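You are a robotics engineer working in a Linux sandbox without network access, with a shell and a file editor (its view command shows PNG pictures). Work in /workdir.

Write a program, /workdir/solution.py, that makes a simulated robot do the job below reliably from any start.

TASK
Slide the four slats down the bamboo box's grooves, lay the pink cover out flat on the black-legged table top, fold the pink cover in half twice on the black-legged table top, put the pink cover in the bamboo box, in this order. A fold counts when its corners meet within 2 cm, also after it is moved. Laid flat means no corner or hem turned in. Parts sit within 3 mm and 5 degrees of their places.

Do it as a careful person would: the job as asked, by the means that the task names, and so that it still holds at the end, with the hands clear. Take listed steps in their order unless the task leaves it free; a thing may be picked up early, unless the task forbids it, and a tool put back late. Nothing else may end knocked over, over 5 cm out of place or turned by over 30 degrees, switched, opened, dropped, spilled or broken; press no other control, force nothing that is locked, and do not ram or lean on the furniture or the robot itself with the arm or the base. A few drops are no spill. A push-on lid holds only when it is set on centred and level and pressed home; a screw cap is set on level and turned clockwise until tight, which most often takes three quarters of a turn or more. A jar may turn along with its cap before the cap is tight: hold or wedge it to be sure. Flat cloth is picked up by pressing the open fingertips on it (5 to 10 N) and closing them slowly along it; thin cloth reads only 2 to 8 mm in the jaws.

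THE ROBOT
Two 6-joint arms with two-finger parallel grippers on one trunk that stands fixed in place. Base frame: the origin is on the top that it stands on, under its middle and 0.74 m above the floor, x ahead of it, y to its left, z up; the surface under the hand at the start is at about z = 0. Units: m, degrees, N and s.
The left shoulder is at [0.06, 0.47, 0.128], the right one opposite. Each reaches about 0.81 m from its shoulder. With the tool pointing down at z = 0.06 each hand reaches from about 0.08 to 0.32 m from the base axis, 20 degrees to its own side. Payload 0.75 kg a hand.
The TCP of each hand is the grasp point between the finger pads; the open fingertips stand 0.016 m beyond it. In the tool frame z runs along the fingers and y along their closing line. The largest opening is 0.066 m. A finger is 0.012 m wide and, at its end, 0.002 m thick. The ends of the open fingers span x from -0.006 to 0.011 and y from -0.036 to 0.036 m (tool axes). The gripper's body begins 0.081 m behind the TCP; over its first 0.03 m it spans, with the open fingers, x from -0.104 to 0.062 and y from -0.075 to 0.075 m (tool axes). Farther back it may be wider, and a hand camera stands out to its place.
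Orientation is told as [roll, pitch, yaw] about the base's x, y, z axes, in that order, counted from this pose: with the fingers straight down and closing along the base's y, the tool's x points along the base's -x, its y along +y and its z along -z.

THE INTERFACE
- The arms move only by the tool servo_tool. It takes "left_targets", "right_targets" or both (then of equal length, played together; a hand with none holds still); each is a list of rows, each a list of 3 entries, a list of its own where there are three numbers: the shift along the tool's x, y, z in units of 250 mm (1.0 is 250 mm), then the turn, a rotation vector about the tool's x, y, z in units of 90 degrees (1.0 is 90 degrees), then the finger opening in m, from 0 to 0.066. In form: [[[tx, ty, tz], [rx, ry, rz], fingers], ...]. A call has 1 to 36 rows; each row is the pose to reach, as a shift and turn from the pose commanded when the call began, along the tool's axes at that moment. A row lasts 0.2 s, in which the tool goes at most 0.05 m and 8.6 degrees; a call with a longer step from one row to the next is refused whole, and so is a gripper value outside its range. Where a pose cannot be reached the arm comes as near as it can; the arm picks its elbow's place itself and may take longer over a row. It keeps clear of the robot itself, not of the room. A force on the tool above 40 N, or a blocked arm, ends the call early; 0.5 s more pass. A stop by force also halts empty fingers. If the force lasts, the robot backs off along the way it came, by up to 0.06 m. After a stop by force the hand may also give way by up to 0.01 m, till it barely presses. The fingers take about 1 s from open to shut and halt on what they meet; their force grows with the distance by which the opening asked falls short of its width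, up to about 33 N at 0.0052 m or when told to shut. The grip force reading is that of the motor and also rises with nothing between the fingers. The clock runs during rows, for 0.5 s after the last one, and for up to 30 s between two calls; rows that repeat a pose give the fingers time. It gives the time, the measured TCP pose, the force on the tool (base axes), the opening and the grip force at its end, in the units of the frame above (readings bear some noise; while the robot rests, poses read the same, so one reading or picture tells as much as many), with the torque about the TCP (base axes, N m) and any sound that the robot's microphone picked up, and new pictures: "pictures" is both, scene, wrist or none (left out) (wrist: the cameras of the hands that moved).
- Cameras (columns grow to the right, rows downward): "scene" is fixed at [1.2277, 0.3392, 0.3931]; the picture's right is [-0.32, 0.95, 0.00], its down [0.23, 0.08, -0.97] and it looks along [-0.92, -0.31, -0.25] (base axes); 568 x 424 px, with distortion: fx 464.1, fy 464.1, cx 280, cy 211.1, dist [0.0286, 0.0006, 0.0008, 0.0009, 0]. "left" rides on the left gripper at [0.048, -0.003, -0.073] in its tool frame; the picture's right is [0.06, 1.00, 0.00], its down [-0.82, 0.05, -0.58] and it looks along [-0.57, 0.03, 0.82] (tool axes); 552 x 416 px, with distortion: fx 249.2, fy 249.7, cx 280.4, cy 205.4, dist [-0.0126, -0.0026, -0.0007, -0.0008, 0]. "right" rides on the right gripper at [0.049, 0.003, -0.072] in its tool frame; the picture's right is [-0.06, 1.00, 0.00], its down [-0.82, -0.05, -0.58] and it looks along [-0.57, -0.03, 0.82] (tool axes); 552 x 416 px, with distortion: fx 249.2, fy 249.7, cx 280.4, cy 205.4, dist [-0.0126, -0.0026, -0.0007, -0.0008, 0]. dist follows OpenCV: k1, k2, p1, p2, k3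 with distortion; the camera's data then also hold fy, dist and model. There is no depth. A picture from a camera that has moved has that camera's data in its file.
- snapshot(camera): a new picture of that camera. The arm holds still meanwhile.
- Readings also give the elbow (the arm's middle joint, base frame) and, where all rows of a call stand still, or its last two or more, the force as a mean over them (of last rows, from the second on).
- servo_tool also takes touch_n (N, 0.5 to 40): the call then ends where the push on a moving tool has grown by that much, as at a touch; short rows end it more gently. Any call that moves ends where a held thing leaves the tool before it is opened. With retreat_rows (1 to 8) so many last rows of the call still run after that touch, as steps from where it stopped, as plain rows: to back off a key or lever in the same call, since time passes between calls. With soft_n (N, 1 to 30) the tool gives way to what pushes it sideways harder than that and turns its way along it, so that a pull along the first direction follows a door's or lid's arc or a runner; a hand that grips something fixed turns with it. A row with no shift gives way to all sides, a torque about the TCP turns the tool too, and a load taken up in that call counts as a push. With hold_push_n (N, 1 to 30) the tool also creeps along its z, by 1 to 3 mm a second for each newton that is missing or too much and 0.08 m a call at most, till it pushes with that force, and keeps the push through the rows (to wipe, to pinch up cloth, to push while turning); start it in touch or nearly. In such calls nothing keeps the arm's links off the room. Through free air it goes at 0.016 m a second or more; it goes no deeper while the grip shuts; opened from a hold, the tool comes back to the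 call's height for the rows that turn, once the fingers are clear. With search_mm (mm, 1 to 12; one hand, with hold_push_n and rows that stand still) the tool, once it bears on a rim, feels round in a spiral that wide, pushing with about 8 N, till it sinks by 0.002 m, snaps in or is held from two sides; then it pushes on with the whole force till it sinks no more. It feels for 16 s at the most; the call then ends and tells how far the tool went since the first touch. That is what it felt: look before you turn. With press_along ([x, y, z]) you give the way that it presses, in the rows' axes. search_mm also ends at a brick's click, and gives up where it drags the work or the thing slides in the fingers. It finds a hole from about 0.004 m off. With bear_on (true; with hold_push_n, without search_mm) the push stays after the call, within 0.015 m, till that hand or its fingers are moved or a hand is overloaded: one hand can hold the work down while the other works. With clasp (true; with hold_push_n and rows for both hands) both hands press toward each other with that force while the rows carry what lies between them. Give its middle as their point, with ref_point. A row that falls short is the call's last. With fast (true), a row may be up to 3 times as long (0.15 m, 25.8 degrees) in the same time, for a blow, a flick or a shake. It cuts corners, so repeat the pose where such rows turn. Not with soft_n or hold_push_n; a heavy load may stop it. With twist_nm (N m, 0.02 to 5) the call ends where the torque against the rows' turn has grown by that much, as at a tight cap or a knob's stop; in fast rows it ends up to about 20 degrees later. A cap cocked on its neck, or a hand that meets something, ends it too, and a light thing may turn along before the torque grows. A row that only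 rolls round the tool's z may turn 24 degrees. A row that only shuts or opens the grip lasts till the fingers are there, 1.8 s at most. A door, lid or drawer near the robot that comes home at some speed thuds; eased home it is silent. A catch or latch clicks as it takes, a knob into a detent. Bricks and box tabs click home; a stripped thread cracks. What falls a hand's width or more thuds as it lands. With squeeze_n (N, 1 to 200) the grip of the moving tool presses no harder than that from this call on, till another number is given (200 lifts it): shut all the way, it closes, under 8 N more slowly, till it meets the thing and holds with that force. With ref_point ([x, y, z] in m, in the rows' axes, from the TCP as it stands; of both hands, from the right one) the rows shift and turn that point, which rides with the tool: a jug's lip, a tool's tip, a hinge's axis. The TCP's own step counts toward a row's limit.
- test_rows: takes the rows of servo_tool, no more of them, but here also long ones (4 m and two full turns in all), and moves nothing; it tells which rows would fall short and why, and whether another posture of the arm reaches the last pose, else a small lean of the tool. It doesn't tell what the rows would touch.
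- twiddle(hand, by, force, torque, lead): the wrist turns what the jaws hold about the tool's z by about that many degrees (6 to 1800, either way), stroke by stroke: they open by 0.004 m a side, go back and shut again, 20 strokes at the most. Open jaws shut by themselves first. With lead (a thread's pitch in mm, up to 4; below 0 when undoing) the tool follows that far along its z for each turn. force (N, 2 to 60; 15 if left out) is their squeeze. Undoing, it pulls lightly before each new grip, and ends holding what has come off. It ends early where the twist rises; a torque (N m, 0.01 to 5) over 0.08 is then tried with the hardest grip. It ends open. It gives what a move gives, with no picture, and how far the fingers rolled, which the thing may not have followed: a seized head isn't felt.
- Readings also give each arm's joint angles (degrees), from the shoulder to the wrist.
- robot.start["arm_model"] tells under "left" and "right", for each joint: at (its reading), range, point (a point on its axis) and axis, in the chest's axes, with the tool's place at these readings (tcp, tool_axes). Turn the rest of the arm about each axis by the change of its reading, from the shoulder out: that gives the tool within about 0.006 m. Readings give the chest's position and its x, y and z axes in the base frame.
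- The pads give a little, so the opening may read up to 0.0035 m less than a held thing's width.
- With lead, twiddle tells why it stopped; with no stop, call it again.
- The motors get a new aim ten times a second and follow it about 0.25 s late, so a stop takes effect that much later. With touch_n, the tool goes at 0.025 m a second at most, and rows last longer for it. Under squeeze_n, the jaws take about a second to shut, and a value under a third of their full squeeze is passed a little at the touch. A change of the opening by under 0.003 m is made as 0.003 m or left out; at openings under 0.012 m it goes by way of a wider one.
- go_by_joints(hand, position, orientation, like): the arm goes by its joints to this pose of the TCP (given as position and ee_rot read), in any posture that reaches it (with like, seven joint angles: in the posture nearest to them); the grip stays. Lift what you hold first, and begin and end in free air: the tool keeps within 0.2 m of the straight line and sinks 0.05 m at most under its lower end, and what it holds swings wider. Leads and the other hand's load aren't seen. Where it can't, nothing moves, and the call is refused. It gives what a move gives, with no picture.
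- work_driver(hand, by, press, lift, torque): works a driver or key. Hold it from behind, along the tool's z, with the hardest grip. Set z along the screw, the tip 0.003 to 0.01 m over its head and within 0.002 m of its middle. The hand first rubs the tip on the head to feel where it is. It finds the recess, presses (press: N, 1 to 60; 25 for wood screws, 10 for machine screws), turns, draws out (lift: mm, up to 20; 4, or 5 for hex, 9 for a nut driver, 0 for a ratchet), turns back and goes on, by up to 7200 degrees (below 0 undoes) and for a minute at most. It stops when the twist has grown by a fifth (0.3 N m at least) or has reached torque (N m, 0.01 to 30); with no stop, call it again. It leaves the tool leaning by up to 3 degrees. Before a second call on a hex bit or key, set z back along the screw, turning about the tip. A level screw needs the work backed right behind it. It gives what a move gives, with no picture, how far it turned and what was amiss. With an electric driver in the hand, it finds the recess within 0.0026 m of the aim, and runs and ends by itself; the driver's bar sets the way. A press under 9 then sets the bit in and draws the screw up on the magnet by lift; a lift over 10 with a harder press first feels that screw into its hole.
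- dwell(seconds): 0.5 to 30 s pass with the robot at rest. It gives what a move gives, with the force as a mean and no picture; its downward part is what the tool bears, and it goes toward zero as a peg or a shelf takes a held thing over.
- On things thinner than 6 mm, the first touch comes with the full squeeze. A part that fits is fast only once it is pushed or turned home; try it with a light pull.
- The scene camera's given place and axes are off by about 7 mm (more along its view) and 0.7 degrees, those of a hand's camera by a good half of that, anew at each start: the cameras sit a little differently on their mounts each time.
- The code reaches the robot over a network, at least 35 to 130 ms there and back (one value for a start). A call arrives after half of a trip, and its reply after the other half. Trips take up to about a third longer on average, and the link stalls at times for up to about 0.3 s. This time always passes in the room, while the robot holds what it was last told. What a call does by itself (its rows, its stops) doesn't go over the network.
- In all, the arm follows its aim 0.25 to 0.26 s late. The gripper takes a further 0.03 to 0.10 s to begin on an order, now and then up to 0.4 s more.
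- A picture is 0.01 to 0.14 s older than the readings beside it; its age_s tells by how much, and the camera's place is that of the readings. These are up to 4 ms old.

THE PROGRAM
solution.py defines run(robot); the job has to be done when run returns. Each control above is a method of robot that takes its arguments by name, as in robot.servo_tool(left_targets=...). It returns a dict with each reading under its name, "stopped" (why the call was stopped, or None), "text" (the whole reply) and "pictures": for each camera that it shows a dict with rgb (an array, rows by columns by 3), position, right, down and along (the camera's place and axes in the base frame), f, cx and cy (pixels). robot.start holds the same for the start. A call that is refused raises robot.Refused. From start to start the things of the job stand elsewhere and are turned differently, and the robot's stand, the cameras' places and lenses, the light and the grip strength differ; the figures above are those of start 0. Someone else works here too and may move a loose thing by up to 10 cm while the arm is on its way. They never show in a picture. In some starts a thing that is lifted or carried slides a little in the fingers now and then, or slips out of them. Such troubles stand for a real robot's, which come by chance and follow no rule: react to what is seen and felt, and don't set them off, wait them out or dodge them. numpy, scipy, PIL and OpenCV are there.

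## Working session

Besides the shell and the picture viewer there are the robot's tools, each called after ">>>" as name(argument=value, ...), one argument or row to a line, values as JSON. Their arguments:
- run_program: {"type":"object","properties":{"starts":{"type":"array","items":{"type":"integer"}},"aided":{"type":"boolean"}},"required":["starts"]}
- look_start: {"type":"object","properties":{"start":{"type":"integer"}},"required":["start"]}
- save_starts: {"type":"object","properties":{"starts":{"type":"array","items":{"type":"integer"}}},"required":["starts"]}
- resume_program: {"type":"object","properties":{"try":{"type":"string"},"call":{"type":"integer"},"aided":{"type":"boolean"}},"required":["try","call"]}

Start 0 reads:
time: 0.0
left_position: [0.3803, 0.3421, 0.2709]
left_ee_rot: [0.1, 0.4, 0.0]
left_wrist_force: [-0.4, 0.1, 0.4]
left_torque: [-0.01, -0.01, -0.03]
left_gripper_width: 0.0659
left_grip_force: 0.0
left_joint angles: [21.7, -2.0, 0.0, 84.3, 0.1, 98.2, 21.7]
left_elbow: [0.105, 0.4521, 0.4303]
right_position: [0.3968, -0.4706, 0.2668]
right_ee_rot: [0.1, 0.5, 0.0]
right_wrist_force: [0.4, -0.7, 0.6]
right_torque: [-0.02, 0.02, 0.01]
right_gripper_width: 0.0659
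right_grip_force: 0.0
right_joint angles: [-0.2, -3.6, 0.0, 86.8, 0.0, 97.3, -0.2]
right_elbow: [0.1011, -0.47, 0.431]
chest position: [0.0001, 0.0, 0.1281]
chest axes: [[1.0, 0.0, 0.0], [0.0, 1.0, 0.0], [0.0, 0.0, 1.0]]
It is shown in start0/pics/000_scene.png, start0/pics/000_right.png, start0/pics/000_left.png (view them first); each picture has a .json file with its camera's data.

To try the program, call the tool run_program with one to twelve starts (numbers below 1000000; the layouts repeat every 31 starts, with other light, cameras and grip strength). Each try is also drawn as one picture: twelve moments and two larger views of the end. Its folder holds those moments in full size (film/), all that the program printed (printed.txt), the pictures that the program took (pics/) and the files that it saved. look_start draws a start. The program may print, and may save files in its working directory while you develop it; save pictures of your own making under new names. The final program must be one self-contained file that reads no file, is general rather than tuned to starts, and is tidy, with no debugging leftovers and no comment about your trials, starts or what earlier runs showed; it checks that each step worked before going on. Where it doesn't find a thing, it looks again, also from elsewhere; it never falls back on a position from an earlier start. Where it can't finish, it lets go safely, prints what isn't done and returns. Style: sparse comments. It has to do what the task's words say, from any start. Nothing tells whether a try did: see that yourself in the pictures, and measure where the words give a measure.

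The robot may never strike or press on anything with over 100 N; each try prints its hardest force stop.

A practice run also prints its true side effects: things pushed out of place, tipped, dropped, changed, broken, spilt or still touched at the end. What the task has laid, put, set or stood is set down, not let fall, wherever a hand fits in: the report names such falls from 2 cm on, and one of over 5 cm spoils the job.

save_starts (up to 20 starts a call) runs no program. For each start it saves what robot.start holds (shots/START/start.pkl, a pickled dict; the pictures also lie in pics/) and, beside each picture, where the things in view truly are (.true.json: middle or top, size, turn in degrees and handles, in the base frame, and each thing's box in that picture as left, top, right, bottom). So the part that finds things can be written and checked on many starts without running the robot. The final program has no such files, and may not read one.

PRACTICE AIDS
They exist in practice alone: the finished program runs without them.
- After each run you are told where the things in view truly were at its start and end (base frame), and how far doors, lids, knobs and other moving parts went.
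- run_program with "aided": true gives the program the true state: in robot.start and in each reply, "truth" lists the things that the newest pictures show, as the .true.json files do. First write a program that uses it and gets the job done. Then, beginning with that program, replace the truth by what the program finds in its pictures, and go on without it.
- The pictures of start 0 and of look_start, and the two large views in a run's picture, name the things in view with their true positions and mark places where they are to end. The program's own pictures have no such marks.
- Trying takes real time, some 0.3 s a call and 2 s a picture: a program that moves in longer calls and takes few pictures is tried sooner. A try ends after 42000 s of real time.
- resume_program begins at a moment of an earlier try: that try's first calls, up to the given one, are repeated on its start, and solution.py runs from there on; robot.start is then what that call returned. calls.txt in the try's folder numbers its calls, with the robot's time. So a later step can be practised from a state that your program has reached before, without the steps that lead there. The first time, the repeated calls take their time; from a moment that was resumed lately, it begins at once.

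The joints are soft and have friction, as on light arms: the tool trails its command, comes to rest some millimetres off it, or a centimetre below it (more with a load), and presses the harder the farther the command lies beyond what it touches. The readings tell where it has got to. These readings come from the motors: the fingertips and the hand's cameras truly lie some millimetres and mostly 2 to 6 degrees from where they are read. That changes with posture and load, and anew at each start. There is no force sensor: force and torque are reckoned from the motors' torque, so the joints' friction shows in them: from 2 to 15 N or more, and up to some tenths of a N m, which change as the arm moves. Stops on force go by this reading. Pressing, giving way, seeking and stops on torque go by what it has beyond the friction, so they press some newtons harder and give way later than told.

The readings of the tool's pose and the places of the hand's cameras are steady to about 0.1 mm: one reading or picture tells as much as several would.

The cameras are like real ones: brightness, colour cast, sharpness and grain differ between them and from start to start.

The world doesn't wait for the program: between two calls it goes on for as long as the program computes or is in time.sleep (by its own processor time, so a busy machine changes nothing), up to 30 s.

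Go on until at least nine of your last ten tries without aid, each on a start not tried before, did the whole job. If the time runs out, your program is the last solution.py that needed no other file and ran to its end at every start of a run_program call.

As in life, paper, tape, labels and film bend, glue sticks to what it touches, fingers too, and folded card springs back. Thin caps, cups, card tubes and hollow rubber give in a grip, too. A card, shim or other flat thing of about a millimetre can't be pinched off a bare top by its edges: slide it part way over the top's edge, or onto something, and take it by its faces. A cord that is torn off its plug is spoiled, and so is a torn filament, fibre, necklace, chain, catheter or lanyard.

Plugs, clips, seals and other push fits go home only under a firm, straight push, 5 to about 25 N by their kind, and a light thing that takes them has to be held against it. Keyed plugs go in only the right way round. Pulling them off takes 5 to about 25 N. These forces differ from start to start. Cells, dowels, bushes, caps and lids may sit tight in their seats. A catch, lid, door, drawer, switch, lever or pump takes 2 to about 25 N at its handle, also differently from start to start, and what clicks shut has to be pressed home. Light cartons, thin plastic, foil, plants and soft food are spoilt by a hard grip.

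```bash
cd /workdir; ls -laR . | head -50; cat start0/pics/*.json; nproc; free -g; python3 -V; python3 -c "import cv2, numpy, scipy; print(cv2.__version__, numpy.__version__, scipy.__version__)"; pip list 2>/dev/null
```

```text
.:
total 16
drwxr-xr-x  4 agent agent 4096 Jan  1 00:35 .
drwxr-xr-x 22 root  root  4096 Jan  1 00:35 ..
drwxr-xr-x  2 agent agent 4096 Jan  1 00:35 pics
drwxr-xr-x  3 agent agent 4096 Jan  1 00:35 start0

./pics:
total 8
drwxr-xr-x 2 agent agent 4096 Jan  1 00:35 .
drwxr-xr-x 4 agent agent 4096 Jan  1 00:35 ..

./start0:
total 12
drwxr-xr-x 3 agent agent 4096 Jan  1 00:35 .
drwxr-xr-x 4 agent agent 4096 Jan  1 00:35 ..
drwxr-xr-x 2 agent agent 4096 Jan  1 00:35 pics

./start0/pics:
total 892
drwxr-xr-x 2 agent agent   4096 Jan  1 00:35 .
drwxr-xr-x 3 agent agent   4096 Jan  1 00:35 ..
-rw-r--r-- 1 agent agent    278 Jan  1  1970 000_left.json
-rw-r--r-- 1 agent agent 243458 Jan  1  1970 000_left.png
-rw-r--r-- 1 agent agent    282 Jan  1  1970 000_right.json
-rw-r--r-- 1 agent agent 324242 Jan  1  1970 000_right.png
-rw-r--r-- 1 agent agent    275 Jan  1  1970 000_scene.json
-rw-r--r-- 1 agent agent 319215 Jan  1  1970 000_scene.png
{"position": [0.3335, 0.3397, 0.3445], "right": [-0.0588, 0.9982, 0.001], "down": [0.8199, 0.0478, 0.5705], "along": [0.5694, 0.0343, -0.8213], "f": 249.2, "cx": 280.4, "cy": 205.4, "fy": 249.7, "dist": [-0.0126, -0.0026, -0.0007, -0.0008, 0], "model": "radial", "age_s": 0.025}{"position": [0.3478, -0.4688, 0.3391], "right": [0.0605, 0.9981, -0.0002], "down": [0.8211, -0.0496, 0.5686], "along": [0.5675, -0.0346, -0.8226], "f": 249.2, "cx": 280.4, "cy": 205.4, "fy": 249.7, "dist": [-0.0126, -0.0026, -0.0007, -0.0008, 0], "model": "radial", "age_s": 0.056}{"position": [1.2277, 0.3392, 0.3931], "right": [-0.3195, 0.9476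, 0.0], "down": [0.2332, 0.0786, -0.9692], "along": [-0.9184, -0.3096, -0.2461], "f": 464.1, "cx": 280.0, "cy": 211.1, "fy": 464.1, "dist": [0.0286, 0.0006, 0.0008, 0.0009, 0], "model": "radial", "age_s": 0.114}2
               total        used        free      shared  buff/cache   available
Mem:               3           0           3           0           0           3
Swap:              0           0           0
Python 3.13.15
4.12.0 2.3.5 1.16.1
```

View /workdir/start0/pics/000_scene.png

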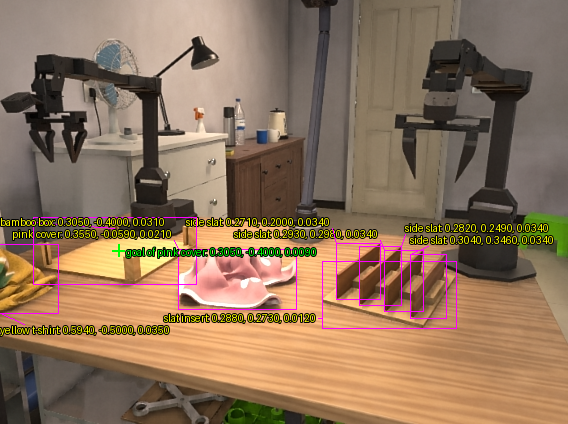

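View /workdir/start0/pics/000_left.png

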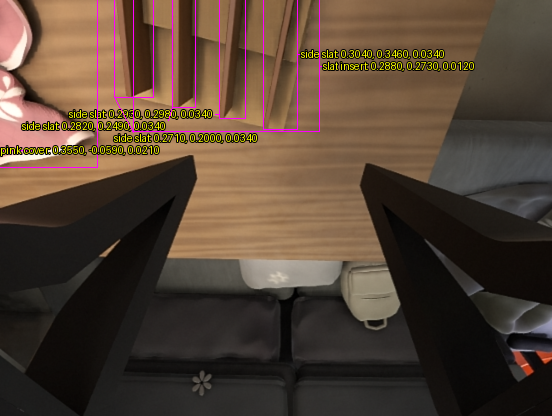

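View /workdir/start0/pics/000_right.png

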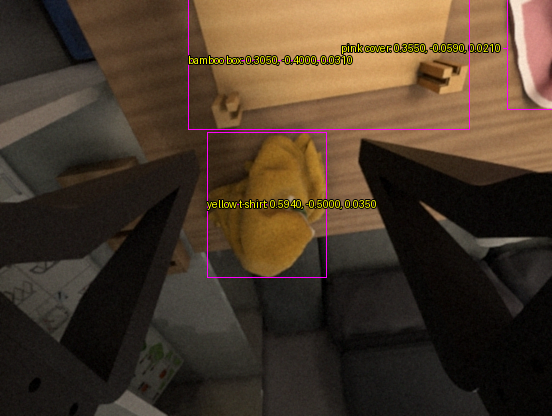

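>>> save_starts(
  starts=[0,1,2,3,4,5,6,7,8,9,10,11,12,13,14,15,16,17,18,19],
)

```text
shots/0: start.pkl, pics/000_scene.true.json, pics/000_right.true.json, pics/000_left.true.json
shots/1: start.pkl, pics/000_scene.true.json, pics/000_right.true.json, pics/000_left.true.json
shots/2: start.pkl, pics/000_scene.true.json, pics/000_right.true.json, pics/000_left.true.json
shots/3: start.pkl, pics/000_scene.true.json, pics/000_right.true.json, pics/000_left.true.json
shots/4: start.pkl, pics/000_scene.true.json, pics/000_right.true.json, pics/000_left.true.json
shots/5: start.pkl, pics/000_scene.true.json, pics/000_right.true.json, pics/000_left.true.json
shots/6: start.pkl, pics/000_scene.true.json, pics/000_right.true.json, pics/000_left.true.json
shots/7: start.pkl, pics/000_scene.true.json, pics/000_right.true.json, pics/000_left.true.json
shots/8: start.pkl, pics/000_scene.true.json, pics/000_right.true.json, pics/000_left.true.json
shots/9: start.pkl, pics/000_scene.true.json, pics/000_right.true.json, pics/000_left.true.json
shots/10: start.pkl, pics/000_scene.true.json, pics/000_right.true.json, pics/000_left.true.json
shots/11: start.pkl, pics/000_scene.true.json, pics/000_right.true.json, pics/000_left.true.json
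shots/12: start.pkl, pics/000_scene.true.json, pics/000_right.true.json, pics/000_left.true.json
shots/13: start.pkl, pics/000_scene.true.json, pics/000_right.true.json, pics/000_left.true.json
shots/14: start.pkl, pics/000_scene.true.json, pics/000_right.true.json, pics/000_left.true.json
shots/15: start.pkl, pics/000_scene.true.json, pics/000_right.true.json, pics/000_left.true.json
shots/16: start.pkl, pics/000_scene.true.json, pics/000_right.true.json, pics/000_left.true.json
shots/17: start.pkl, pics/000_scene.true.json, pics/000_right.true.json, pics/000_left.true.json
shots/18: start.pkl, pics/000_scene.true.json, pics/000_right.true.json, pics/000_left.true.json
shots/19: start.pkl, pics/000_scene.true.json, pics/000_right.true.json, pics/000_left.true.json
```

>>> look_start(
  start=1,
)

```text
time: 0.0
left_position: [0.2915, 0.3004, 0.3357]
left_ee_rot: [0.4, 0.3, 0.0]
left_wrist_force: [-0.5, 0.0, -0.8]
left_torque: [-0.02, -0.02, 0.01]
left_gripper_width: 0.0659
left_grip_force: 0.0
left_joint angles: [36.3, -10.0, 0.0, 80.2, -0.1, 110.3, 36.1]
left_elbow: [0.0649, 0.466, 0.434]
right_position: [0.3961, -0.4694, 0.2046]
right_ee_rot: [0.0, 0.6, -0.1]
right_wrist_force: [-1.4, 0.3, 0.2]
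right_torque: [0.02, -0.02, 0.04]
right_gripper_width: 0.0659
right_grip_force: 0.0
right_joint angles: [0.1, -3.9, 0.0, 99.0, 0.0, 85.4, 0.1]
right_elbow: [0.0991, -0.47, 0.431]
chest position: [0.0, -0.0, 0.128]
chest axes: [[1.0, 0.0, 0.0], [0.0, 1.0, 0.0], [0.0, 0.0, 1.0]]
pictures: runs/002_start1/pics/000_scene.png, runs/002_start1/pics/000_right.png, runs/002_start1/pics/000_left.png
```

```bash
cd /workdir; ls shots/0 shots/0/pics runs/*; cat shots/0/pics/000_scene.true.json; echo; cat shots/0/pics/000_left.true.json; echo; python3 -c "
import pickle
d=pickle.load(open('shots/0/start.pkl','rb'))
for k,v in d.items():
    if k=='pictures':
        for c,p in v.items(): print(c,{a:(b if a!='rgb' else b.shape) for a,b in p.items()})
    else: print(k,repr(v))
"
```

```text
runs/002_start1:
pics

shots/0:
pics
start.pkl

shots/0/pics:
000_left.json
000_left.png
000_left.true.json
000_right.json
000_right.png
000_right.true.json
000_scene.json
000_scene.png
000_scene.true.json
{"time_s": 0.0, "things": [{"name": "side slat", "centre": [0.304, 0.346, 0.034], "size": [0.237, 0.006, 0.052], "yaw": -12.0, "tilt": 0, "foot_top_z": [0.008, 0.06], "box": [410, 254, 446, 318]}, {"name": "side slat", "centre": [0.293, 0.298, 0.034], "size": [0.237, 0.006, 0.052], "yaw": -12.0, "tilt": 0, "foot_top_z": [0.008, 0.06], "box": [384, 250, 423, 311]}, {"name": "side slat", "centre": [0.282, 0.249, 0.034], "size": [0.237, 0.006, 0.052], "yaw": -12.0, "tilt": 0, "foot_top_z": [0.008, 0.06], "box": [359, 246, 401, 305]}, {"name": "side slat", "centre": [0.271, 0.2, 0.034], "size": [0.237, 0.006, 0.052], "yaw": -12.0, "tilt": 0, "foot_top_z": [0.008, 0.06], "box": [336, 243, 380, 299]}, {"name": "pink cover", "centre": [0.355, -0.059, 0.021], "corners": [[0.449, 0.079, 0.01], [0.281,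 0.054, 0.04], [0.308, -0.164, 0.013], [0.492, -0.112, 0.022]], "top_z": 0.07, "own_corners": [[0.281, 0.054, 0.04], [0.318, -0.106, 0.003], [0.369, -0.193, 0.003], [0.449, 0.079, 0.01]], "lies_open": 0.32, "box": [178, 249, 296, 309]}, {"name": "bamboo box", "top": [0.305, -0.4, 0.009], "size": [0.236, 0.236], "yaw": 0.0}, {"name": "bamboo box", "centre": [0.305, -0.4, 0.031], "size": [0.274, 0.274, 0.062], "yaw": -90.0, "tilt": 0, "foot_top_z": [0.0, 0.062], "box": [33, 217, 196, 284]}, {"name": "slat insert", "centre": [0.288, 0.273, 0.012], "size": [0.2, 0.27, 0.024], "yaw": -102.0, "tilt": 0, "foot_top_z": [0.0, 0.024], "box": [322, 261, 456, 328]}, {"name": "yellow t-shirt", "centre": [0.594, -0.5, 0.035], "corners": [[0.633, -0.415, 0.01], [0.486, -0.432, 0.004], [0.566, -0.6, 0.006], [0.696, -0.563, 0.007]], "top_z": 0.128, "own_corners": [[0.513, -0.495, 0.002], [0.589, -0.477, 0.001], [0.61, -0.598, 0.001], [0.533, -0.427, 0.003]], "lies_open": 0.17, "neck": [0.686, -0.552, 0.002], "box": [-10, 244, 58, 313]}]}
{"time_s": 0.0, "things": [{"name": "side slat", "centre": [0.304, 0.346, 0.034], "size": [0.237, 0.006, 0.052], "yaw": -12.0, "tilt": 0, "foot_top_z": [0.008, 0.06], "box": [263, -15, 297, 129]}, {"name": "side slat", "centre": [0.293, 0.298, 0.034], "size": [0.237, 0.006, 0.052], "yaw": -12.0, "tilt": 0, "foot_top_z": [0.008, 0.06], "box": [219, -15, 245, 118]}, {"name": "side slat", "centre": [0.282, 0.249, 0.034], "size": [0.237, 0.006, 0.052], "yaw": -12.0, "tilt": 0, "foot_top_z": [0.008, 0.06], "box": [172, -14, 195, 107]}, {"name": "side slat", "centre": [0.271, 0.2, 0.034], "size": [0.237, 0.006, 0.052], "yaw": -12.0, "tilt": 0, "foot_top_z": [0.008, 0.06], "box": [114, -14, 153, 97]}, {"name": "pink cover", "centre": [0.355, -0.059, 0.021], "corners":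 [[0.449, 0.079, 0.01], [0.281, 0.054, 0.04], [0.308, -0.164, 0.013], [0.492, -0.112, 0.022]], "top_z": 0.07, "own_corners": [[0.281, 0.054, 0.04], [0.318, -0.106, 0.003], [0.369, -0.193, 0.003], [0.449, 0.079, 0.01]], "lies_open": 0.32, "box": [-7, -13, 97, 167]}, {"name": "bamboo box", "top": [0.305, -0.4, 0.009], "size": [0.236, 0.236], "yaw": 0.0}, {"name": "bamboo box", "centre": [0.305, -0.4, 0.031], "size": [0.274, 0.274, 0.062], "yaw": -90.0, "tilt": 0, "foot_top_z": [0.0, 0.062]}, {"name": "slat insert", "centre": [0.288, 0.273, 0.012], "size": [0.2, 0.27, 0.024], "yaw": -102.0, "tilt": 0, "foot_top_z": [0.0, 0.024], "box": [133, -14, 319, 131]}, {"name": "yellow t-shirt", "centre": [0.594, -0.5, 0.035], "corners": [[0.633, -0.415, 0.01], [0.486, -0.432, 0.004], [0.566, -0.6, 0.006], [0.696, -0.563, 0.007]], "top_z": 0.128, "own_corners": [[0.513, -0.495, 0.002], [0.589, -0.477, 0.001], [0.61, -0.598, 0.001], [0.533, -0.427, 0.003]], "lies_open": 0.17, "neck": [0.686, -0.552, 0.002]}]}
stopped None
text 'time: 0.0\nleft_position: [0.3803, 0.3421, 0.2709]\nleft_ee_rot: [0.1, 0.4, 0.0]\nleft_wrist_force: [-0.4, 0.1, 0.4]\nleft_torque: [-0.01, -0.01, -0.03]\nleft_gripper_width: 0.0659\nleft_grip_force: 0.0\nleft_joint angles: [21.7, -2.0, 0.0, 84.3, 0.1, 98.2, 21.7]\nleft_elbow: [0.105, 0.4521, 0.4303]\nright_position: [0.3968, -0.4706, 0.2668]\nright_ee_rot: [0.1, 0.5, 0.0]\nright_wrist_force: [0.4, -0.7, 0.6]\nright_torque: [-0.02, 0.02, 0.01]\nright_gripper_width: 0.0659\nright_grip_force: 0.0\nright_joint angles: [-0.2, -3.6, 0.0, 86.8, 0.0, 97.3, -0.2]\nright_elbow: [0.1011, -0.47, 0.431]\nchest position: [0.0001, 0.0, 0.1281]\nchest axes: [[1.0, 0.0, 0.0], [0.0, 1.0, 0.0], [0.0, 0.0, 1.0]]'
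time 0.0
left_position [0.3803, 0.3421, 0.2709]
left_ee_rot [0.1, 0.4, 0.0]
left_wrist_force [-0.4, 0.1, 0.4]
left_torque [-0.01, -0.01, -0.03]
left_gripper_width 0.0659
left_grip_force 0.0
left_joint angles [21.7, -2.0, 0.0, 84.3, 0.1, 98.2, 21.7]
left_elbow [0.105, 0.4521, 0.4303]
right_position [0.3968, -0.4706, 0.2668]
right_ee_rot [0.1, 0.5, 0.0]
right_wrist_force [0.4, -0.7, 0.6]
right_torque [-0.02, 0.02, 0.01]
right_gripper_width 0.0659
right_grip_force 0.0
right_joint angles [-0.2, -3.6, 0.0, 86.8, 0.0, 97.3, -0.2]
right_elbow [0.1011, -0.47, 0.431]
chest position [0.0001, 0.0, 0.1281]
chest axes [[1.0, 0.0, 0.0], [0.0, 1.0, 0.0], [0.0, 0.0, 1.0]]
scene {'position': array([1.2277, 0.3392, 0.3931]), 'right': array([-0.3195,  0.9476,  0.    ]), 'down': array([ 0.2332,  0.0786, -0.9692]), 'along': array([-0.9184, -0.3096, -0.2461]), 'f': 464.1, 'cx': 280.0, 'cy': 211.1, 'fy': 464.1, 'dist': array([0.0286, 0.0006, 0.0008, 0.0009, 0.    ]), 'model': 'radial', 'age_s': 0.114, 'rgb': (424, 568, 3)}
right {'position': array([ 0.3478, -0.4688,  0.3391]), 'right': array([ 6.050e-02,  9.981e-01, -2.000e-04]), 'down': array([ 0.8211, -0.0496,  0.5686]), 'along': array([ 0.5675, -0.0346, -0.8226]), 'f': 249.2, 'cx': 280.4, 'cy': 205.4, 'fy': 249.7, 'dist': array([-0.0126, -0.0026, -0.0007, -0.0008,  0.    ]), 'model': 'radial', 'age_s': 0.056, 'rgb': (416, 552, 3)}
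left {'position': array([0.3335, 0.3397, 0.3445]), 'right': array([-0.0588,  0.9982,  0.001 ]), 'down': array([0.8199, 0.0478, 0.5705]), 'along': array([ 0.5694,  0.0343, -0.8213]), 'f': 249.2, 'cx': 280.4, 'cy': 205.4, 'fy': 249.7, 'dist': array([-0.0126, -0.0026, -0.0007, -0.0008,  0.    ]), 'model': 'radial', 'age_s': 0.025, 'rgb': (416, 552, 3)}
arm_model {'left': {'at': [21.71, -2.04, 0.0, 84.28, 0.09, 98.17, 21.67], 'range': [[-175.0, 175.0], [-104.0, 70.0], [0.0, 0.0], [2.0, 178.0], [-175.0, 175.0], [-105.0, 126.0], [-175.0, 175.0]], 'point': [[0.06, 0.47, -0.048], [0.06, 0.47, 0.0], [0.06, 0.47, 0.0], [0.1054, 0.4519, 0.302], [0.2895, 0.3786, 0.329], [0.3815, 0.342, 0.3425], [0.3808, 0.3421, 0.2378]], 'axis': [[0.0, 0.0, -1.0], [0.3699, 0.9291, 0.0], [0.0, 0.0, 0.0], [0.3699, 0.9291, 0.0], [-0.9205, 0.3665, -0.1351], [0.3701, 0.929, -0.0016], [0.0071, -0.0011, 1.0]], 'slides': [False, False, False, False, False, False, False], 'tcp': [0.3802, 0.3422, 0.1428], 'tool_axes': [[-1.0, 0.0002, 0.0063], [0.0002, 1.0, 0.0011], [-0.0063, 0.0011, -1.0]]}, 'right': {'at': [-0.15, -3.56, 0.0, 86.78, 0.05, 97.33, -0.22], 'range': [[-175.0, 175.0], [-104.0, 70.0], [0.0, 0.0], [2.0, 178.0], [-175.0, 175.0], [-105.0, 126.0], [-175.0, 175.0]], 'point': [[0.06, -0.47, -0.048], [0.06, -0.47, 0.0], [0.06, -0.47, 0.0], [0.1008, -0.4701, 0.3032], [0.2994, -0.4706, 0.3268], [0.3987, -0.4709, 0.3386], [0.3977, -0.4708, 0.2338]], 'axis': [[0.0, 0.0, 1.0], [0.0026, 1.0, 0.0], [0.0, 0.0, 0.0], [0.0026, 1.0, 0.0], [0.993, -0.0026, 0.1181], [0.0025, 1.0, 0.0009], [-0.0096, 0.0009, -1.0]], 'slides': [False, False, False, False, False, False, False], 'tcp': [0.3969, -0.4707, 0.1388], 'tool_axes': [[-1.0, -0.0006, 0.0088], [-0.0006, 1.0, 0.0009], [-0.0088, 0.0009, -1.0]]}}
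```

>>> save_starts(
  starts=[20,21,22,23,24,25,26,27,28,29,30,31,32,33,34,35,36,37,38,39],
)

```text
shots/20: start.pkl, pics/000_scene.true.json, pics/000_right.true.json, pics/000_left.true.json
shots/21: start.pkl, pics/000_scene.true.json, pics/000_right.true.json, pics/000_left.true.json
shots/22: start.pkl, pics/000_scene.true.json, pics/000_right.true.json, pics/000_left.true.json
shots/23: start.pkl, pics/000_scene.true.json, pics/000_right.true.json, pics/000_left.true.json
shots/24: start.pkl, pics/000_scene.true.json, pics/000_right.true.json, pics/000_left.true.json
shots/25: start.pkl, pics/000_scene.true.json, pics/000_right.true.json, pics/000_left.true.json
shots/26: start.pkl, pics/000_scene.true.json, pics/000_right.true.json, pics/000_left.true.json
shots/27: start.pkl, pics/000_scene.true.json, pics/000_right.true.json, pics/000_left.true.json
shots/28: start.pkl, pics/000_scene.true.json, pics/000_right.true.json, pics/000_left.true.json
shots/29: start.pkl, pics/000_scene.true.json, pics/000_right.true.json, pics/000_left.true.json
shots/30: start.pkl, pics/000_scene.true.json, pics/000_right.true.json, pics/000_left.true.json
shots/31: start.pkl, pics/000_scene.true.json, pics/000_right.true.json, pics/000_left.true.json
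shots/32: start.pkl, pics/000_scene.true.json, pics/000_right.true.json, pics/000_left.true.json
shots/33: start.pkl, pics/000_scene.true.json, pics/000_right.true.json, pics/000_left.true.json
shots/34: start.pkl, pics/000_scene.true.json, pics/000_right.true.json, pics/000_left.true.json
shots/35: start.pkl, pics/000_scene.true.json, pics/000_right.true.json, pics/000_left.true.json
shots/36: start.pkl, pics/000_scene.true.json, pics/000_right.true.json, pics/000_left.true.json
shots/37: start.pkl, pics/000_scene.true.json, pics/000_right.true.json, pics/000_left.true.json
shots/38: start.pkl, pics/000_scene.true.json, pics/000_right.true.json, pics/000_left.true.json
shots/39: start.pkl, pics/000_scene.true.json, pics/000_right.true.json, pics/000_left.true.json
```

```bash
cd /workdir; mkdir -p dev; cat > dev/mont.py <<'E'
import sys,cv2,numpy as np
def mont(files,out,cols=3,scale=1.0,labels=None):
    ims=[]
    for i,f in enumerate(files):
        im=cv2.imread(f) if isinstance(f,str) else f.copy()
        im=cv2.resize(im,None,fx=scale,fy=scale,interpolation=cv2.INTER_AREA if scale<1 else cv2.INTER_CUBIC)
        l=labels[i] if labels else (f[-28:] if isinstance(f,str) else str(i))
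        cv2.putText(im,l,(4,14),0,0.45,(0,0,0),3);cv2.putText(im,l,(4,14),0,0.45,(0,255,255),1)
        ims.append(im)
    h=max(i.shape[0] for i in ims);w=max(i.shape[1] for i in ims)
    rows=(len(ims)+cols-1)//cols
    M=np.zeros((rows*h,cols*w,3),np.uint8)
    for k,im in enumerate(ims):
        M[k//cols*h:k//cols*h+im.shape[0],k%cols*w:k%cols*w+im.shape[1]]=im
    cv2.imwrite(out,M)
if __name__=='__main__':
    mont(sys.argv[4:],sys.argv[1],int(sys.argv[2]),float(sys.argv[3]))
E
python3 dev/mont.py dev/m.png 3 1 shots/{0,1,2,3,4,5,6,7,8}/pics/000_scene.png
python3 - <<'E'
import json,pickle
for s in range(40):
    t=json.load(open(f'shots/{s}/pics/000_scene.true.json'))['things']
    d=pickle.load(open(f'shots/{s}/start.pkl','rb'))
    o=[]
    n=0
    for x in t:
        if x['name']=='side slat':
            n+=1
            if n==1:o.append(f"slat {x['size']}")
        elif 'top' in x:o.append(f"top {x['top']} {x['size']}")
        elif 'size' in x:o.append(f"{x['name']} {x['centre'][:2]} {x['size']} {x['yaw']}")
        else:o.append(f"{x['name']} {x['centre'][:2]} {x.get('lies_open')}")
    print(s,n,' | '.join(o))
E
```

```text
0 4 slat [0.237, 0.006, 0.052] | pink cover [0.355, -0.059] 0.32 | top [0.305, -0.4, 0.009] [0.236, 0.236] | bamboo box [0.305, -0.4] [0.274, 0.274, 0.062] -90.0 | slat insert [0.288, 0.273] [0.2, 0.27, 0.024] -102.0 | yellow t-shirt [0.594, -0.5] 0.17
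1 4 slat [0.237, 0.006, 0.052] | pink cover [0.355, -0.059] 0.32 | top [0.29, -0.05, 0.0] [1.22, 0.8] | top [0.305, -0.4, 0.009] [0.236, 0.236] | bamboo box [0.305, -0.4] [0.274, 0.274, 0.062] -90.0 | yellow t-shirt [0.594, -0.5] 0.17 | slat insert [0.381, 0.279] [0.2, 0.27, 0.024] -94.0
2 4 slat [0.237, 0.006, 0.052] | pink cover [0.355, -0.059] 0.32 | top [0.29, -0.05, 0.0] [1.22, 0.8] | top [0.305, -0.4, 0.009] [0.236, 0.236] | slat insert [0.321, 0.276] [0.2, 0.27, 0.024] -71.0 | bamboo box [0.305, -0.4] [0.274, 0.274, 0.062] -90.0 | yellow t-shirt [0.594, -0.5] 0.17
3 4 slat [0.237, 0.006, 0.052] | pink cover [0.355, -0.059] 0.32 | top [0.29, -0.05, 0.0] [1.22, 0.8] | top [0.305, -0.4, 0.009] [0.236, 0.236] | slat insert [0.316, 0.271] [0.2, 0.27, 0.024] -93.0 | bamboo box [0.305, -0.4] [0.274, 0.274, 0.062] -90.0 | yellow t-shirt [0.594, -0.5] 0.17
4 4 slat [0.237, 0.006, 0.052] | pink cover [0.355, -0.059] 0.32 | top [0.29, -0.05, 0.0] [1.22, 0.8] | top [0.305, -0.4, 0.009] [0.236, 0.236] | slat insert [0.359, 0.274] [0.2, 0.27, 0.024] -96.0 | bamboo box [0.305, -0.4] [0.274, 0.274, 0.062] -90.0 | yellow t-shirt [0.594, -0.5] 0.17
5 4 slat [0.237, 0.006, 0.052] | pink cover [0.355, -0.059] 0.32 | top [0.305, -0.4, 0.009] [0.236, 0.236] | slat insert [0.348, 0.279] [0.2, 0.27, 0.024] -99.0 | bamboo box [0.305, -0.4] [0.274, 0.274, 0.062] -90.0 | yellow t-shirt [0.594, -0.5] 0.17
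6 4 slat [0.237, 0.006, 0.052] | pink cover [0.355, -0.059] 0.32 | top [0.29, -0.05, 0.0] [1.22, 0.8] | top [0.305, -0.4, 0.009] [0.236, 0.236] | bamboo box [0.305, -0.4] [0.274, 0.274, 0.062] -90.0 | yellow t-shirt [0.594, -0.5] 0.17 | slat insert [0.32, 0.268] [0.2, 0.27, 0.024] -87.0
7 4 slat [0.237, 0.006, 0.052] | pink cover [0.355, -0.059] 0.32 | top [0.305, -0.4, 0.009] [0.236, 0.236] | bamboo box [0.305, -0.4] [0.274, 0.274, 0.062] -90.0 | yellow t-shirt [0.594, -0.5] 0.17 | slat insert [0.318, 0.283] [0.2, 0.27, 0.024] -95.0
8 4 slat [0.237, 0.006, 0.052] | pink cover [0.355, -0.059] 0.32 | top [0.305, -0.4, 0.009] [0.236, 0.236] | slat insert [0.331, 0.28] [0.2, 0.27, 0.024] -76.0 | bamboo box [0.305, -0.4] [0.274, 0.274, 0.062] -90.0 | yellow t-shirt [0.594, -0.5] 0.17
9 4 slat [0.237, 0.006, 0.052] | pink cover [0.355, -0.059] 0.32 | top [0.305, -0.4, 0.009] [0.236, 0.236] | bamboo box [0.305, -0.4] [0.274, 0.274, 0.062] -90.0 | slat insert [0.299, 0.271] [0.2, 0.27, 0.024] -66.0 | yellow t-shirt [0.594, -0.5] 0.17
10 4 slat [0.237, 0.006, 0.052] | pink cover [0.355, -0.059] 0.32 | top [0.305, -0.4, 0.009] [0.236, 0.236] | slat insert [0.327, 0.263] [0.2, 0.27, 0.024] -79.0 | bamboo box [0.305, -0.4] [0.274, 0.274, 0.062] -90.0 | yellow t-shirt [0.594, -0.5] 0.17
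11 4 slat [0.237, 0.006, 0.052] | pink cover [0.355, -0.059] 0.32 | top [0.305, -0.4, 0.009] [0.236, 0.236] | bamboo box [0.305, -0.4] [0.274, 0.274, 0.062] -90.0 | yellow t-shirt [0.594, -0.5] 0.17 | slat insert [0.3, 0.266] [0.2, 0.27, 0.024] -93.0
12 4 slat [0.237, 0.006, 0.052] | pink cover [0.355, -0.059] 0.32 | top [0.305, -0.4, 0.009] [0.236, 0.236] | slat insert [0.364, 0.263] [0.2, 0.27, 0.024] -82.0 | bamboo box [0.305, -0.4] [0.274, 0.274, 0.062] -90.0 | yellow t-shirt [0.594, -0.5] 0.17
13 4 slat [0.237, 0.006, 0.052] | pink cover [0.355, -0.059] 0.32 | top [0.305, -0.4, 0.009] [0.236, 0.236] | slat insert [0.367, 0.278] [0.2, 0.27, 0.024] -91.0 | bamboo box [0.305, -0.4] [0.274, 0.274, 0.062] -90.0 | yellow t-shirt [0.594, -0.5] 0.17
14 4 slat [0.237, 0.006, 0.052] | pink cover [0.355, -0.059] 0.32 | top [0.29, -0.05, 0.0] [1.22, 0.8] | top [0.305, -0.4, 0.009] [0.236, 0.236] | slat insert [0.291, 0.263] [0.2, 0.27, 0.024] -75.0 | bamboo box [0.305, -0.4] [0.274, 0.274, 0.062] -90.0 | yellow t-shirt [0.594, -0.5] 0.17
15 4 slat [0.237, 0.006, 0.052] | pink cover [0.355, -0.059] 0.32 | top [0.29, -0.05, 0.0] [1.22, 0.8] | top [0.305, -0.4, 0.009] [0.236, 0.236] | bamboo box [0.305, -0.4] [0.274, 0.274, 0.062] -90.0 | yellow t-shirt [0.594, -0.5] 0.17 | slat insert [0.306, 0.273] [0.2, 0.27, 0.024] -119.0
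16 4 slat [0.237, 0.006, 0.052] | pink cover [0.355, -0.059] 0.32 | top [0.305, -0.4, 0.009] [0.236, 0.236] | bamboo box [0.305, -0.4] [0.274, 0.274, 0.062] -90.0 | slat insert [0.274, 0.278] [0.2, 0.27, 0.024] -87.0 | yellow t-shirt [0.594, -0.5] 0.17
17 4 slat [0.237, 0.006, 0.052] | pink cover [0.355, -0.059] 0.32 | top [0.29, -0.05, 0.0] [1.22, 0.8] | slat insert [0.376, 0.274] [0.2, 0.27, 0.024] -95.0 | bamboo box [0.305, -0.4] [0.274, 0.274, 0.062] -90.0 | yellow t-shirt [0.594, -0.5] 0.17
18 4 slat [0.237, 0.006, 0.052] | pink cover [0.355, -0.059] 0.32 | top [0.305, -0.4, 0.009] [0.236, 0.236] | bamboo box [0.305, -0.4] [0.274, 0.274, 0.062] -90.0 | yellow t-shirt [0.594, -0.5] 0.17 | slat insert [0.303, 0.26] [0.2, 0.27, 0.024] -86.0
19 4 slat [0.237, 0.006, 0.052] | pink cover [0.355, -0.059] 0.32 | top [0.305, -0.4, 0.009] [0.236, 0.236] | slat insert [0.285, 0.276] [0.2, 0.27, 0.024] -98.0 | bamboo box [0.305, -0.4] [0.274, 0.274, 0.062] -90.0 | yellow t-shirt [0.594, -0.5] 0.17
20 4 slat [0.237, 0.006, 0.052] | pink cover [0.355, -0.059] 0.32 | top [0.305, -0.4, 0.009] [0.236, 0.236] | bamboo box [0.305, -0.4] [0.274, 0.274, 0.062] -90.0 | yellow t-shirt [0.594, -0.5] 0.17 | slat insert [0.312, 0.282] [0.2, 0.27, 0.024] -85.0
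21 4 slat [0.237, 0.006, 0.052] | pink cover [0.355, -0.059] 0.32 | top [0.305, -0.4, 0.009] [0.236, 0.236] | bamboo box [0.305, -0.4] [0.274, 0.274, 0.062] -90.0 | slat insert [0.29, 0.283] [0.2, 0.27, 0.024] -81.0 | yellow t-shirt [0.594, -0.5] 0.17
22 4 slat [0.237, 0.006, 0.052] | pink cover [0.355, -0.059] 0.32 | top [0.305, -0.4, 0.009] [0.236, 0.236] | bamboo box [0.305, -0.4] [0.274, 0.274, 0.062] -90.0 | slat insert [0.318, 0.265] [0.2, 0.27, 0.024] -82.0 | yellow t-shirt [0.594, -0.5] 0.17
23 4 slat [0.237, 0.006, 0.052] | pink cover [0.355, -0.059] 0.32 | top [0.29, -0.05, 0.0] [1.22, 0.8] | top [0.305, -0.4, 0.009] [0.236, 0.236] | bamboo box [0.305, -0.4] [0.274, 0.274, 0.062] -90.0 | yellow t-shirt [0.594, -0.5] 0.17 | slat insert [0.324, 0.273] [0.2, 0.27, 0.024] -81.0
24 4 slat [0.237, 0.006, 0.052] | pink cover [0.355, -0.059] 0.32 | top [0.305, -0.4, 0.009] [0.236, 0.236] | slat insert [0.328, 0.262] [0.2, 0.27, 0.024] -84.0 | bamboo box [0.305, -0.4] [0.274, 0.274, 0.062] -90.0 | yellow t-shirt [0.594, -0.5] 0.17
25 4 slat [0.237, 0.006, 0.052] | pink cover [0.355, -0.059] 0.32 | top [0.305, -0.4, 0.009] [0.236, 0.236] | slat insert [0.355, 0.27] [0.2, 0.27, 0.024] -75.0 | bamboo box [0.305, -0.4] [0.274, 0.274, 0.062] -90.0 | yellow t-shirt [0.594, -0.5] 0.17
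26 4 slat [0.237, 0.006, 0.052] | pink cover [0.355, -0.059] 0.32 | top [0.29, -0.05, 0.0] [1.22, 0.8] | top [0.305, -0.4, 0.009] [0.236, 0.236] | bamboo box [0.305, -0.4] [0.274, 0.274, 0.062] -90.0 | yellow t-shirt [0.594, -0.5] 0.17 | slat insert [0.322, 0.282] [0.2, 0.27, 0.024] -79.0
27 4 slat [0.237, 0.006, 0.052] | pink cover [0.355, -0.059] 0.32 | top [0.29, -0.05, 0.0] [1.22, 0.8] | top [0.305, -0.4, 0.009] [0.236, 0.236] | slat insert [0.291, 0.279] [0.2, 0.27, 0.024] -97.0 | bamboo box [0.305, -0.4] [0.274, 0.274, 0.062] -90.0 | yellow t-shirt [0.594, -0.5] 0.17
28 4 slat [0.237, 0.006, 0.052] | pink cover [0.355, -0.059] 0.32 | top [0.305, -0.4, 0.009] [0.236, 0.236] | bamboo box [0.305, -0.4] [0.274, 0.274, 0.062] -90.0 | yellow t-shirt [0.594, -0.5] 0.17 | slat insert [0.324, 0.282] [0.2, 0.27, 0.024] -89.0
29 4 slat [0.237, 0.006, 0.052] | pink cover [0.355, -0.059] 0.32 | top [0.305, -0.4, 0.009] [0.236, 0.236] | slat insert [0.361, 0.281] [0.2, 0.27, 0.024] -87.0 | bamboo box [0.305, -0.4] [0.274, 0.274, 0.062] -90.0 | yellow t-shirt [0.594, -0.5] 0.17
30 4 slat [0.237, 0.006, 0.052] | pink cover [0.355, -0.059] 0.32 | top [0.29, -0.05, 0.0] [1.22, 0.8] | top [0.305, -0.4, 0.009] [0.236, 0.236] | bamboo box [0.305, -0.4] [0.274, 0.274, 0.062] -90.0 | yellow t-shirt [0.594, -0.5] 0.17 | slat insert [0.333, 0.271] [0.2, 0.27, 0.024] -70.0
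31 4 slat [0.237, 0.006, 0.052] | pink cover [0.355, -0.059] 0.32 | top [0.305, -0.4, 0.009] [0.236, 0.236] | bamboo box [0.305, -0.4] [0.274, 0.274, 0.062] -90.0 | slat insert [0.288, 0.273] [0.2, 0.27, 0.024] -102.0 | yellow t-shirt [0.594, -0.5] 0.17
32 4 slat [0.237, 0.006, 0.052] | pink cover [0.355, -0.059] 0.32 | top [0.29, -0.05, 0.0] [1.22, 0.8] | top [0.305, -0.4, 0.009] [0.236, 0.236] | slat insert [0.381, 0.279] [0.2, 0.27, 0.024] -94.0 | bamboo box [0.305, -0.4] [0.274, 0.274, 0.062] -90.0 | yellow t-shirt [0.594, -0.5] 0.17
33 4 slat [0.237, 0.006, 0.052] | pink cover [0.355, -0.059] 0.32 | top [0.29, -0.05, 0.0] [1.22, 0.8] | top [0.305, -0.4, 0.009] [0.236, 0.236] | slat insert [0.321, 0.276] [0.2, 0.27, 0.024] -71.0 | bamboo box [0.305, -0.4] [0.274, 0.274, 0.062] -90.0 | yellow t-shirt [0.594, -0.5] 0.17
34 4 slat [0.237, 0.006, 0.052] | pink cover [0.355, -0.059] 0.32 | top [0.29, -0.05, 0.0] [1.22, 0.8] | top [0.305, -0.4, 0.009] [0.236, 0.236] | slat insert [0.316, 0.271] [0.2, 0.27, 0.024] -93.0 | bamboo box [0.305, -0.4] [0.274, 0.274, 0.062] -90.0 | yellow t-shirt [0.594, -0.5] 0.17
35 4 slat [0.237, 0.006, 0.052] | pink cover [0.355, -0.059] 0.32 | top [0.29, -0.05, 0.0] [1.22, 0.8] | top [0.305, -0.4, 0.009] [0.236, 0.236] | bamboo box [0.305, -0.4] [0.274, 0.274, 0.062] -90.0 | yellow t-shirt [0.594, -0.5] 0.17 | slat insert [0.359, 0.274] [0.2, 0.27, 0.024] -96.0
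36 4 slat [0.237, 0.006, 0.052] | pink cover [0.355, -0.059] 0.32 | top [0.305, -0.4, 0.009] [0.236, 0.236] | bamboo box [0.305, -0.4] [0.274, 0.274, 0.062] -90.0 | yellow t-shirt [0.594, -0.5] 0.17 | slat insert [0.348, 0.279] [0.2, 0.27, 0.024] -99.0
37 4 slat [0.237, 0.006, 0.052] | pink cover [0.355, -0.059] 0.32 | top [0.305, -0.4, 0.009] [0.236, 0.236] | bamboo box [0.305, -0.4] [0.274, 0.274, 0.062] -90.0 | yellow t-shirt [0.594, -0.5] 0.17 | slat insert [0.32, 0.268] [0.2, 0.27, 0.024] -87.0
38 4 slat [0.237, 0.006, 0.052] | pink cover [0.355, -0.059] 0.32 | top [0.305, -0.4, 0.009] [0.236, 0.236] | slat insert [0.318, 0.283] [0.2, 0.27, 0.024] -95.0 | bamboo box [0.305, -0.4] [0.274, 0.274, 0.062] -90.0 | yellow t-shirt [0.594, -0.5] 0.17
39 4 slat [0.237, 0.006, 0.052] | pink cover [0.355, -0.059] 0.32 | top [0.305, -0.4, 0.009] [0.236, 0.236] | bamboo box [0.305, -0.4] [0.274, 0.274, 0.062] -90.0 | slat insert [0.331, 0.28] [0.2, 0.27, 0.024] -76.0 | yellow t-shirt [0.594, -0.5] 0.17
```

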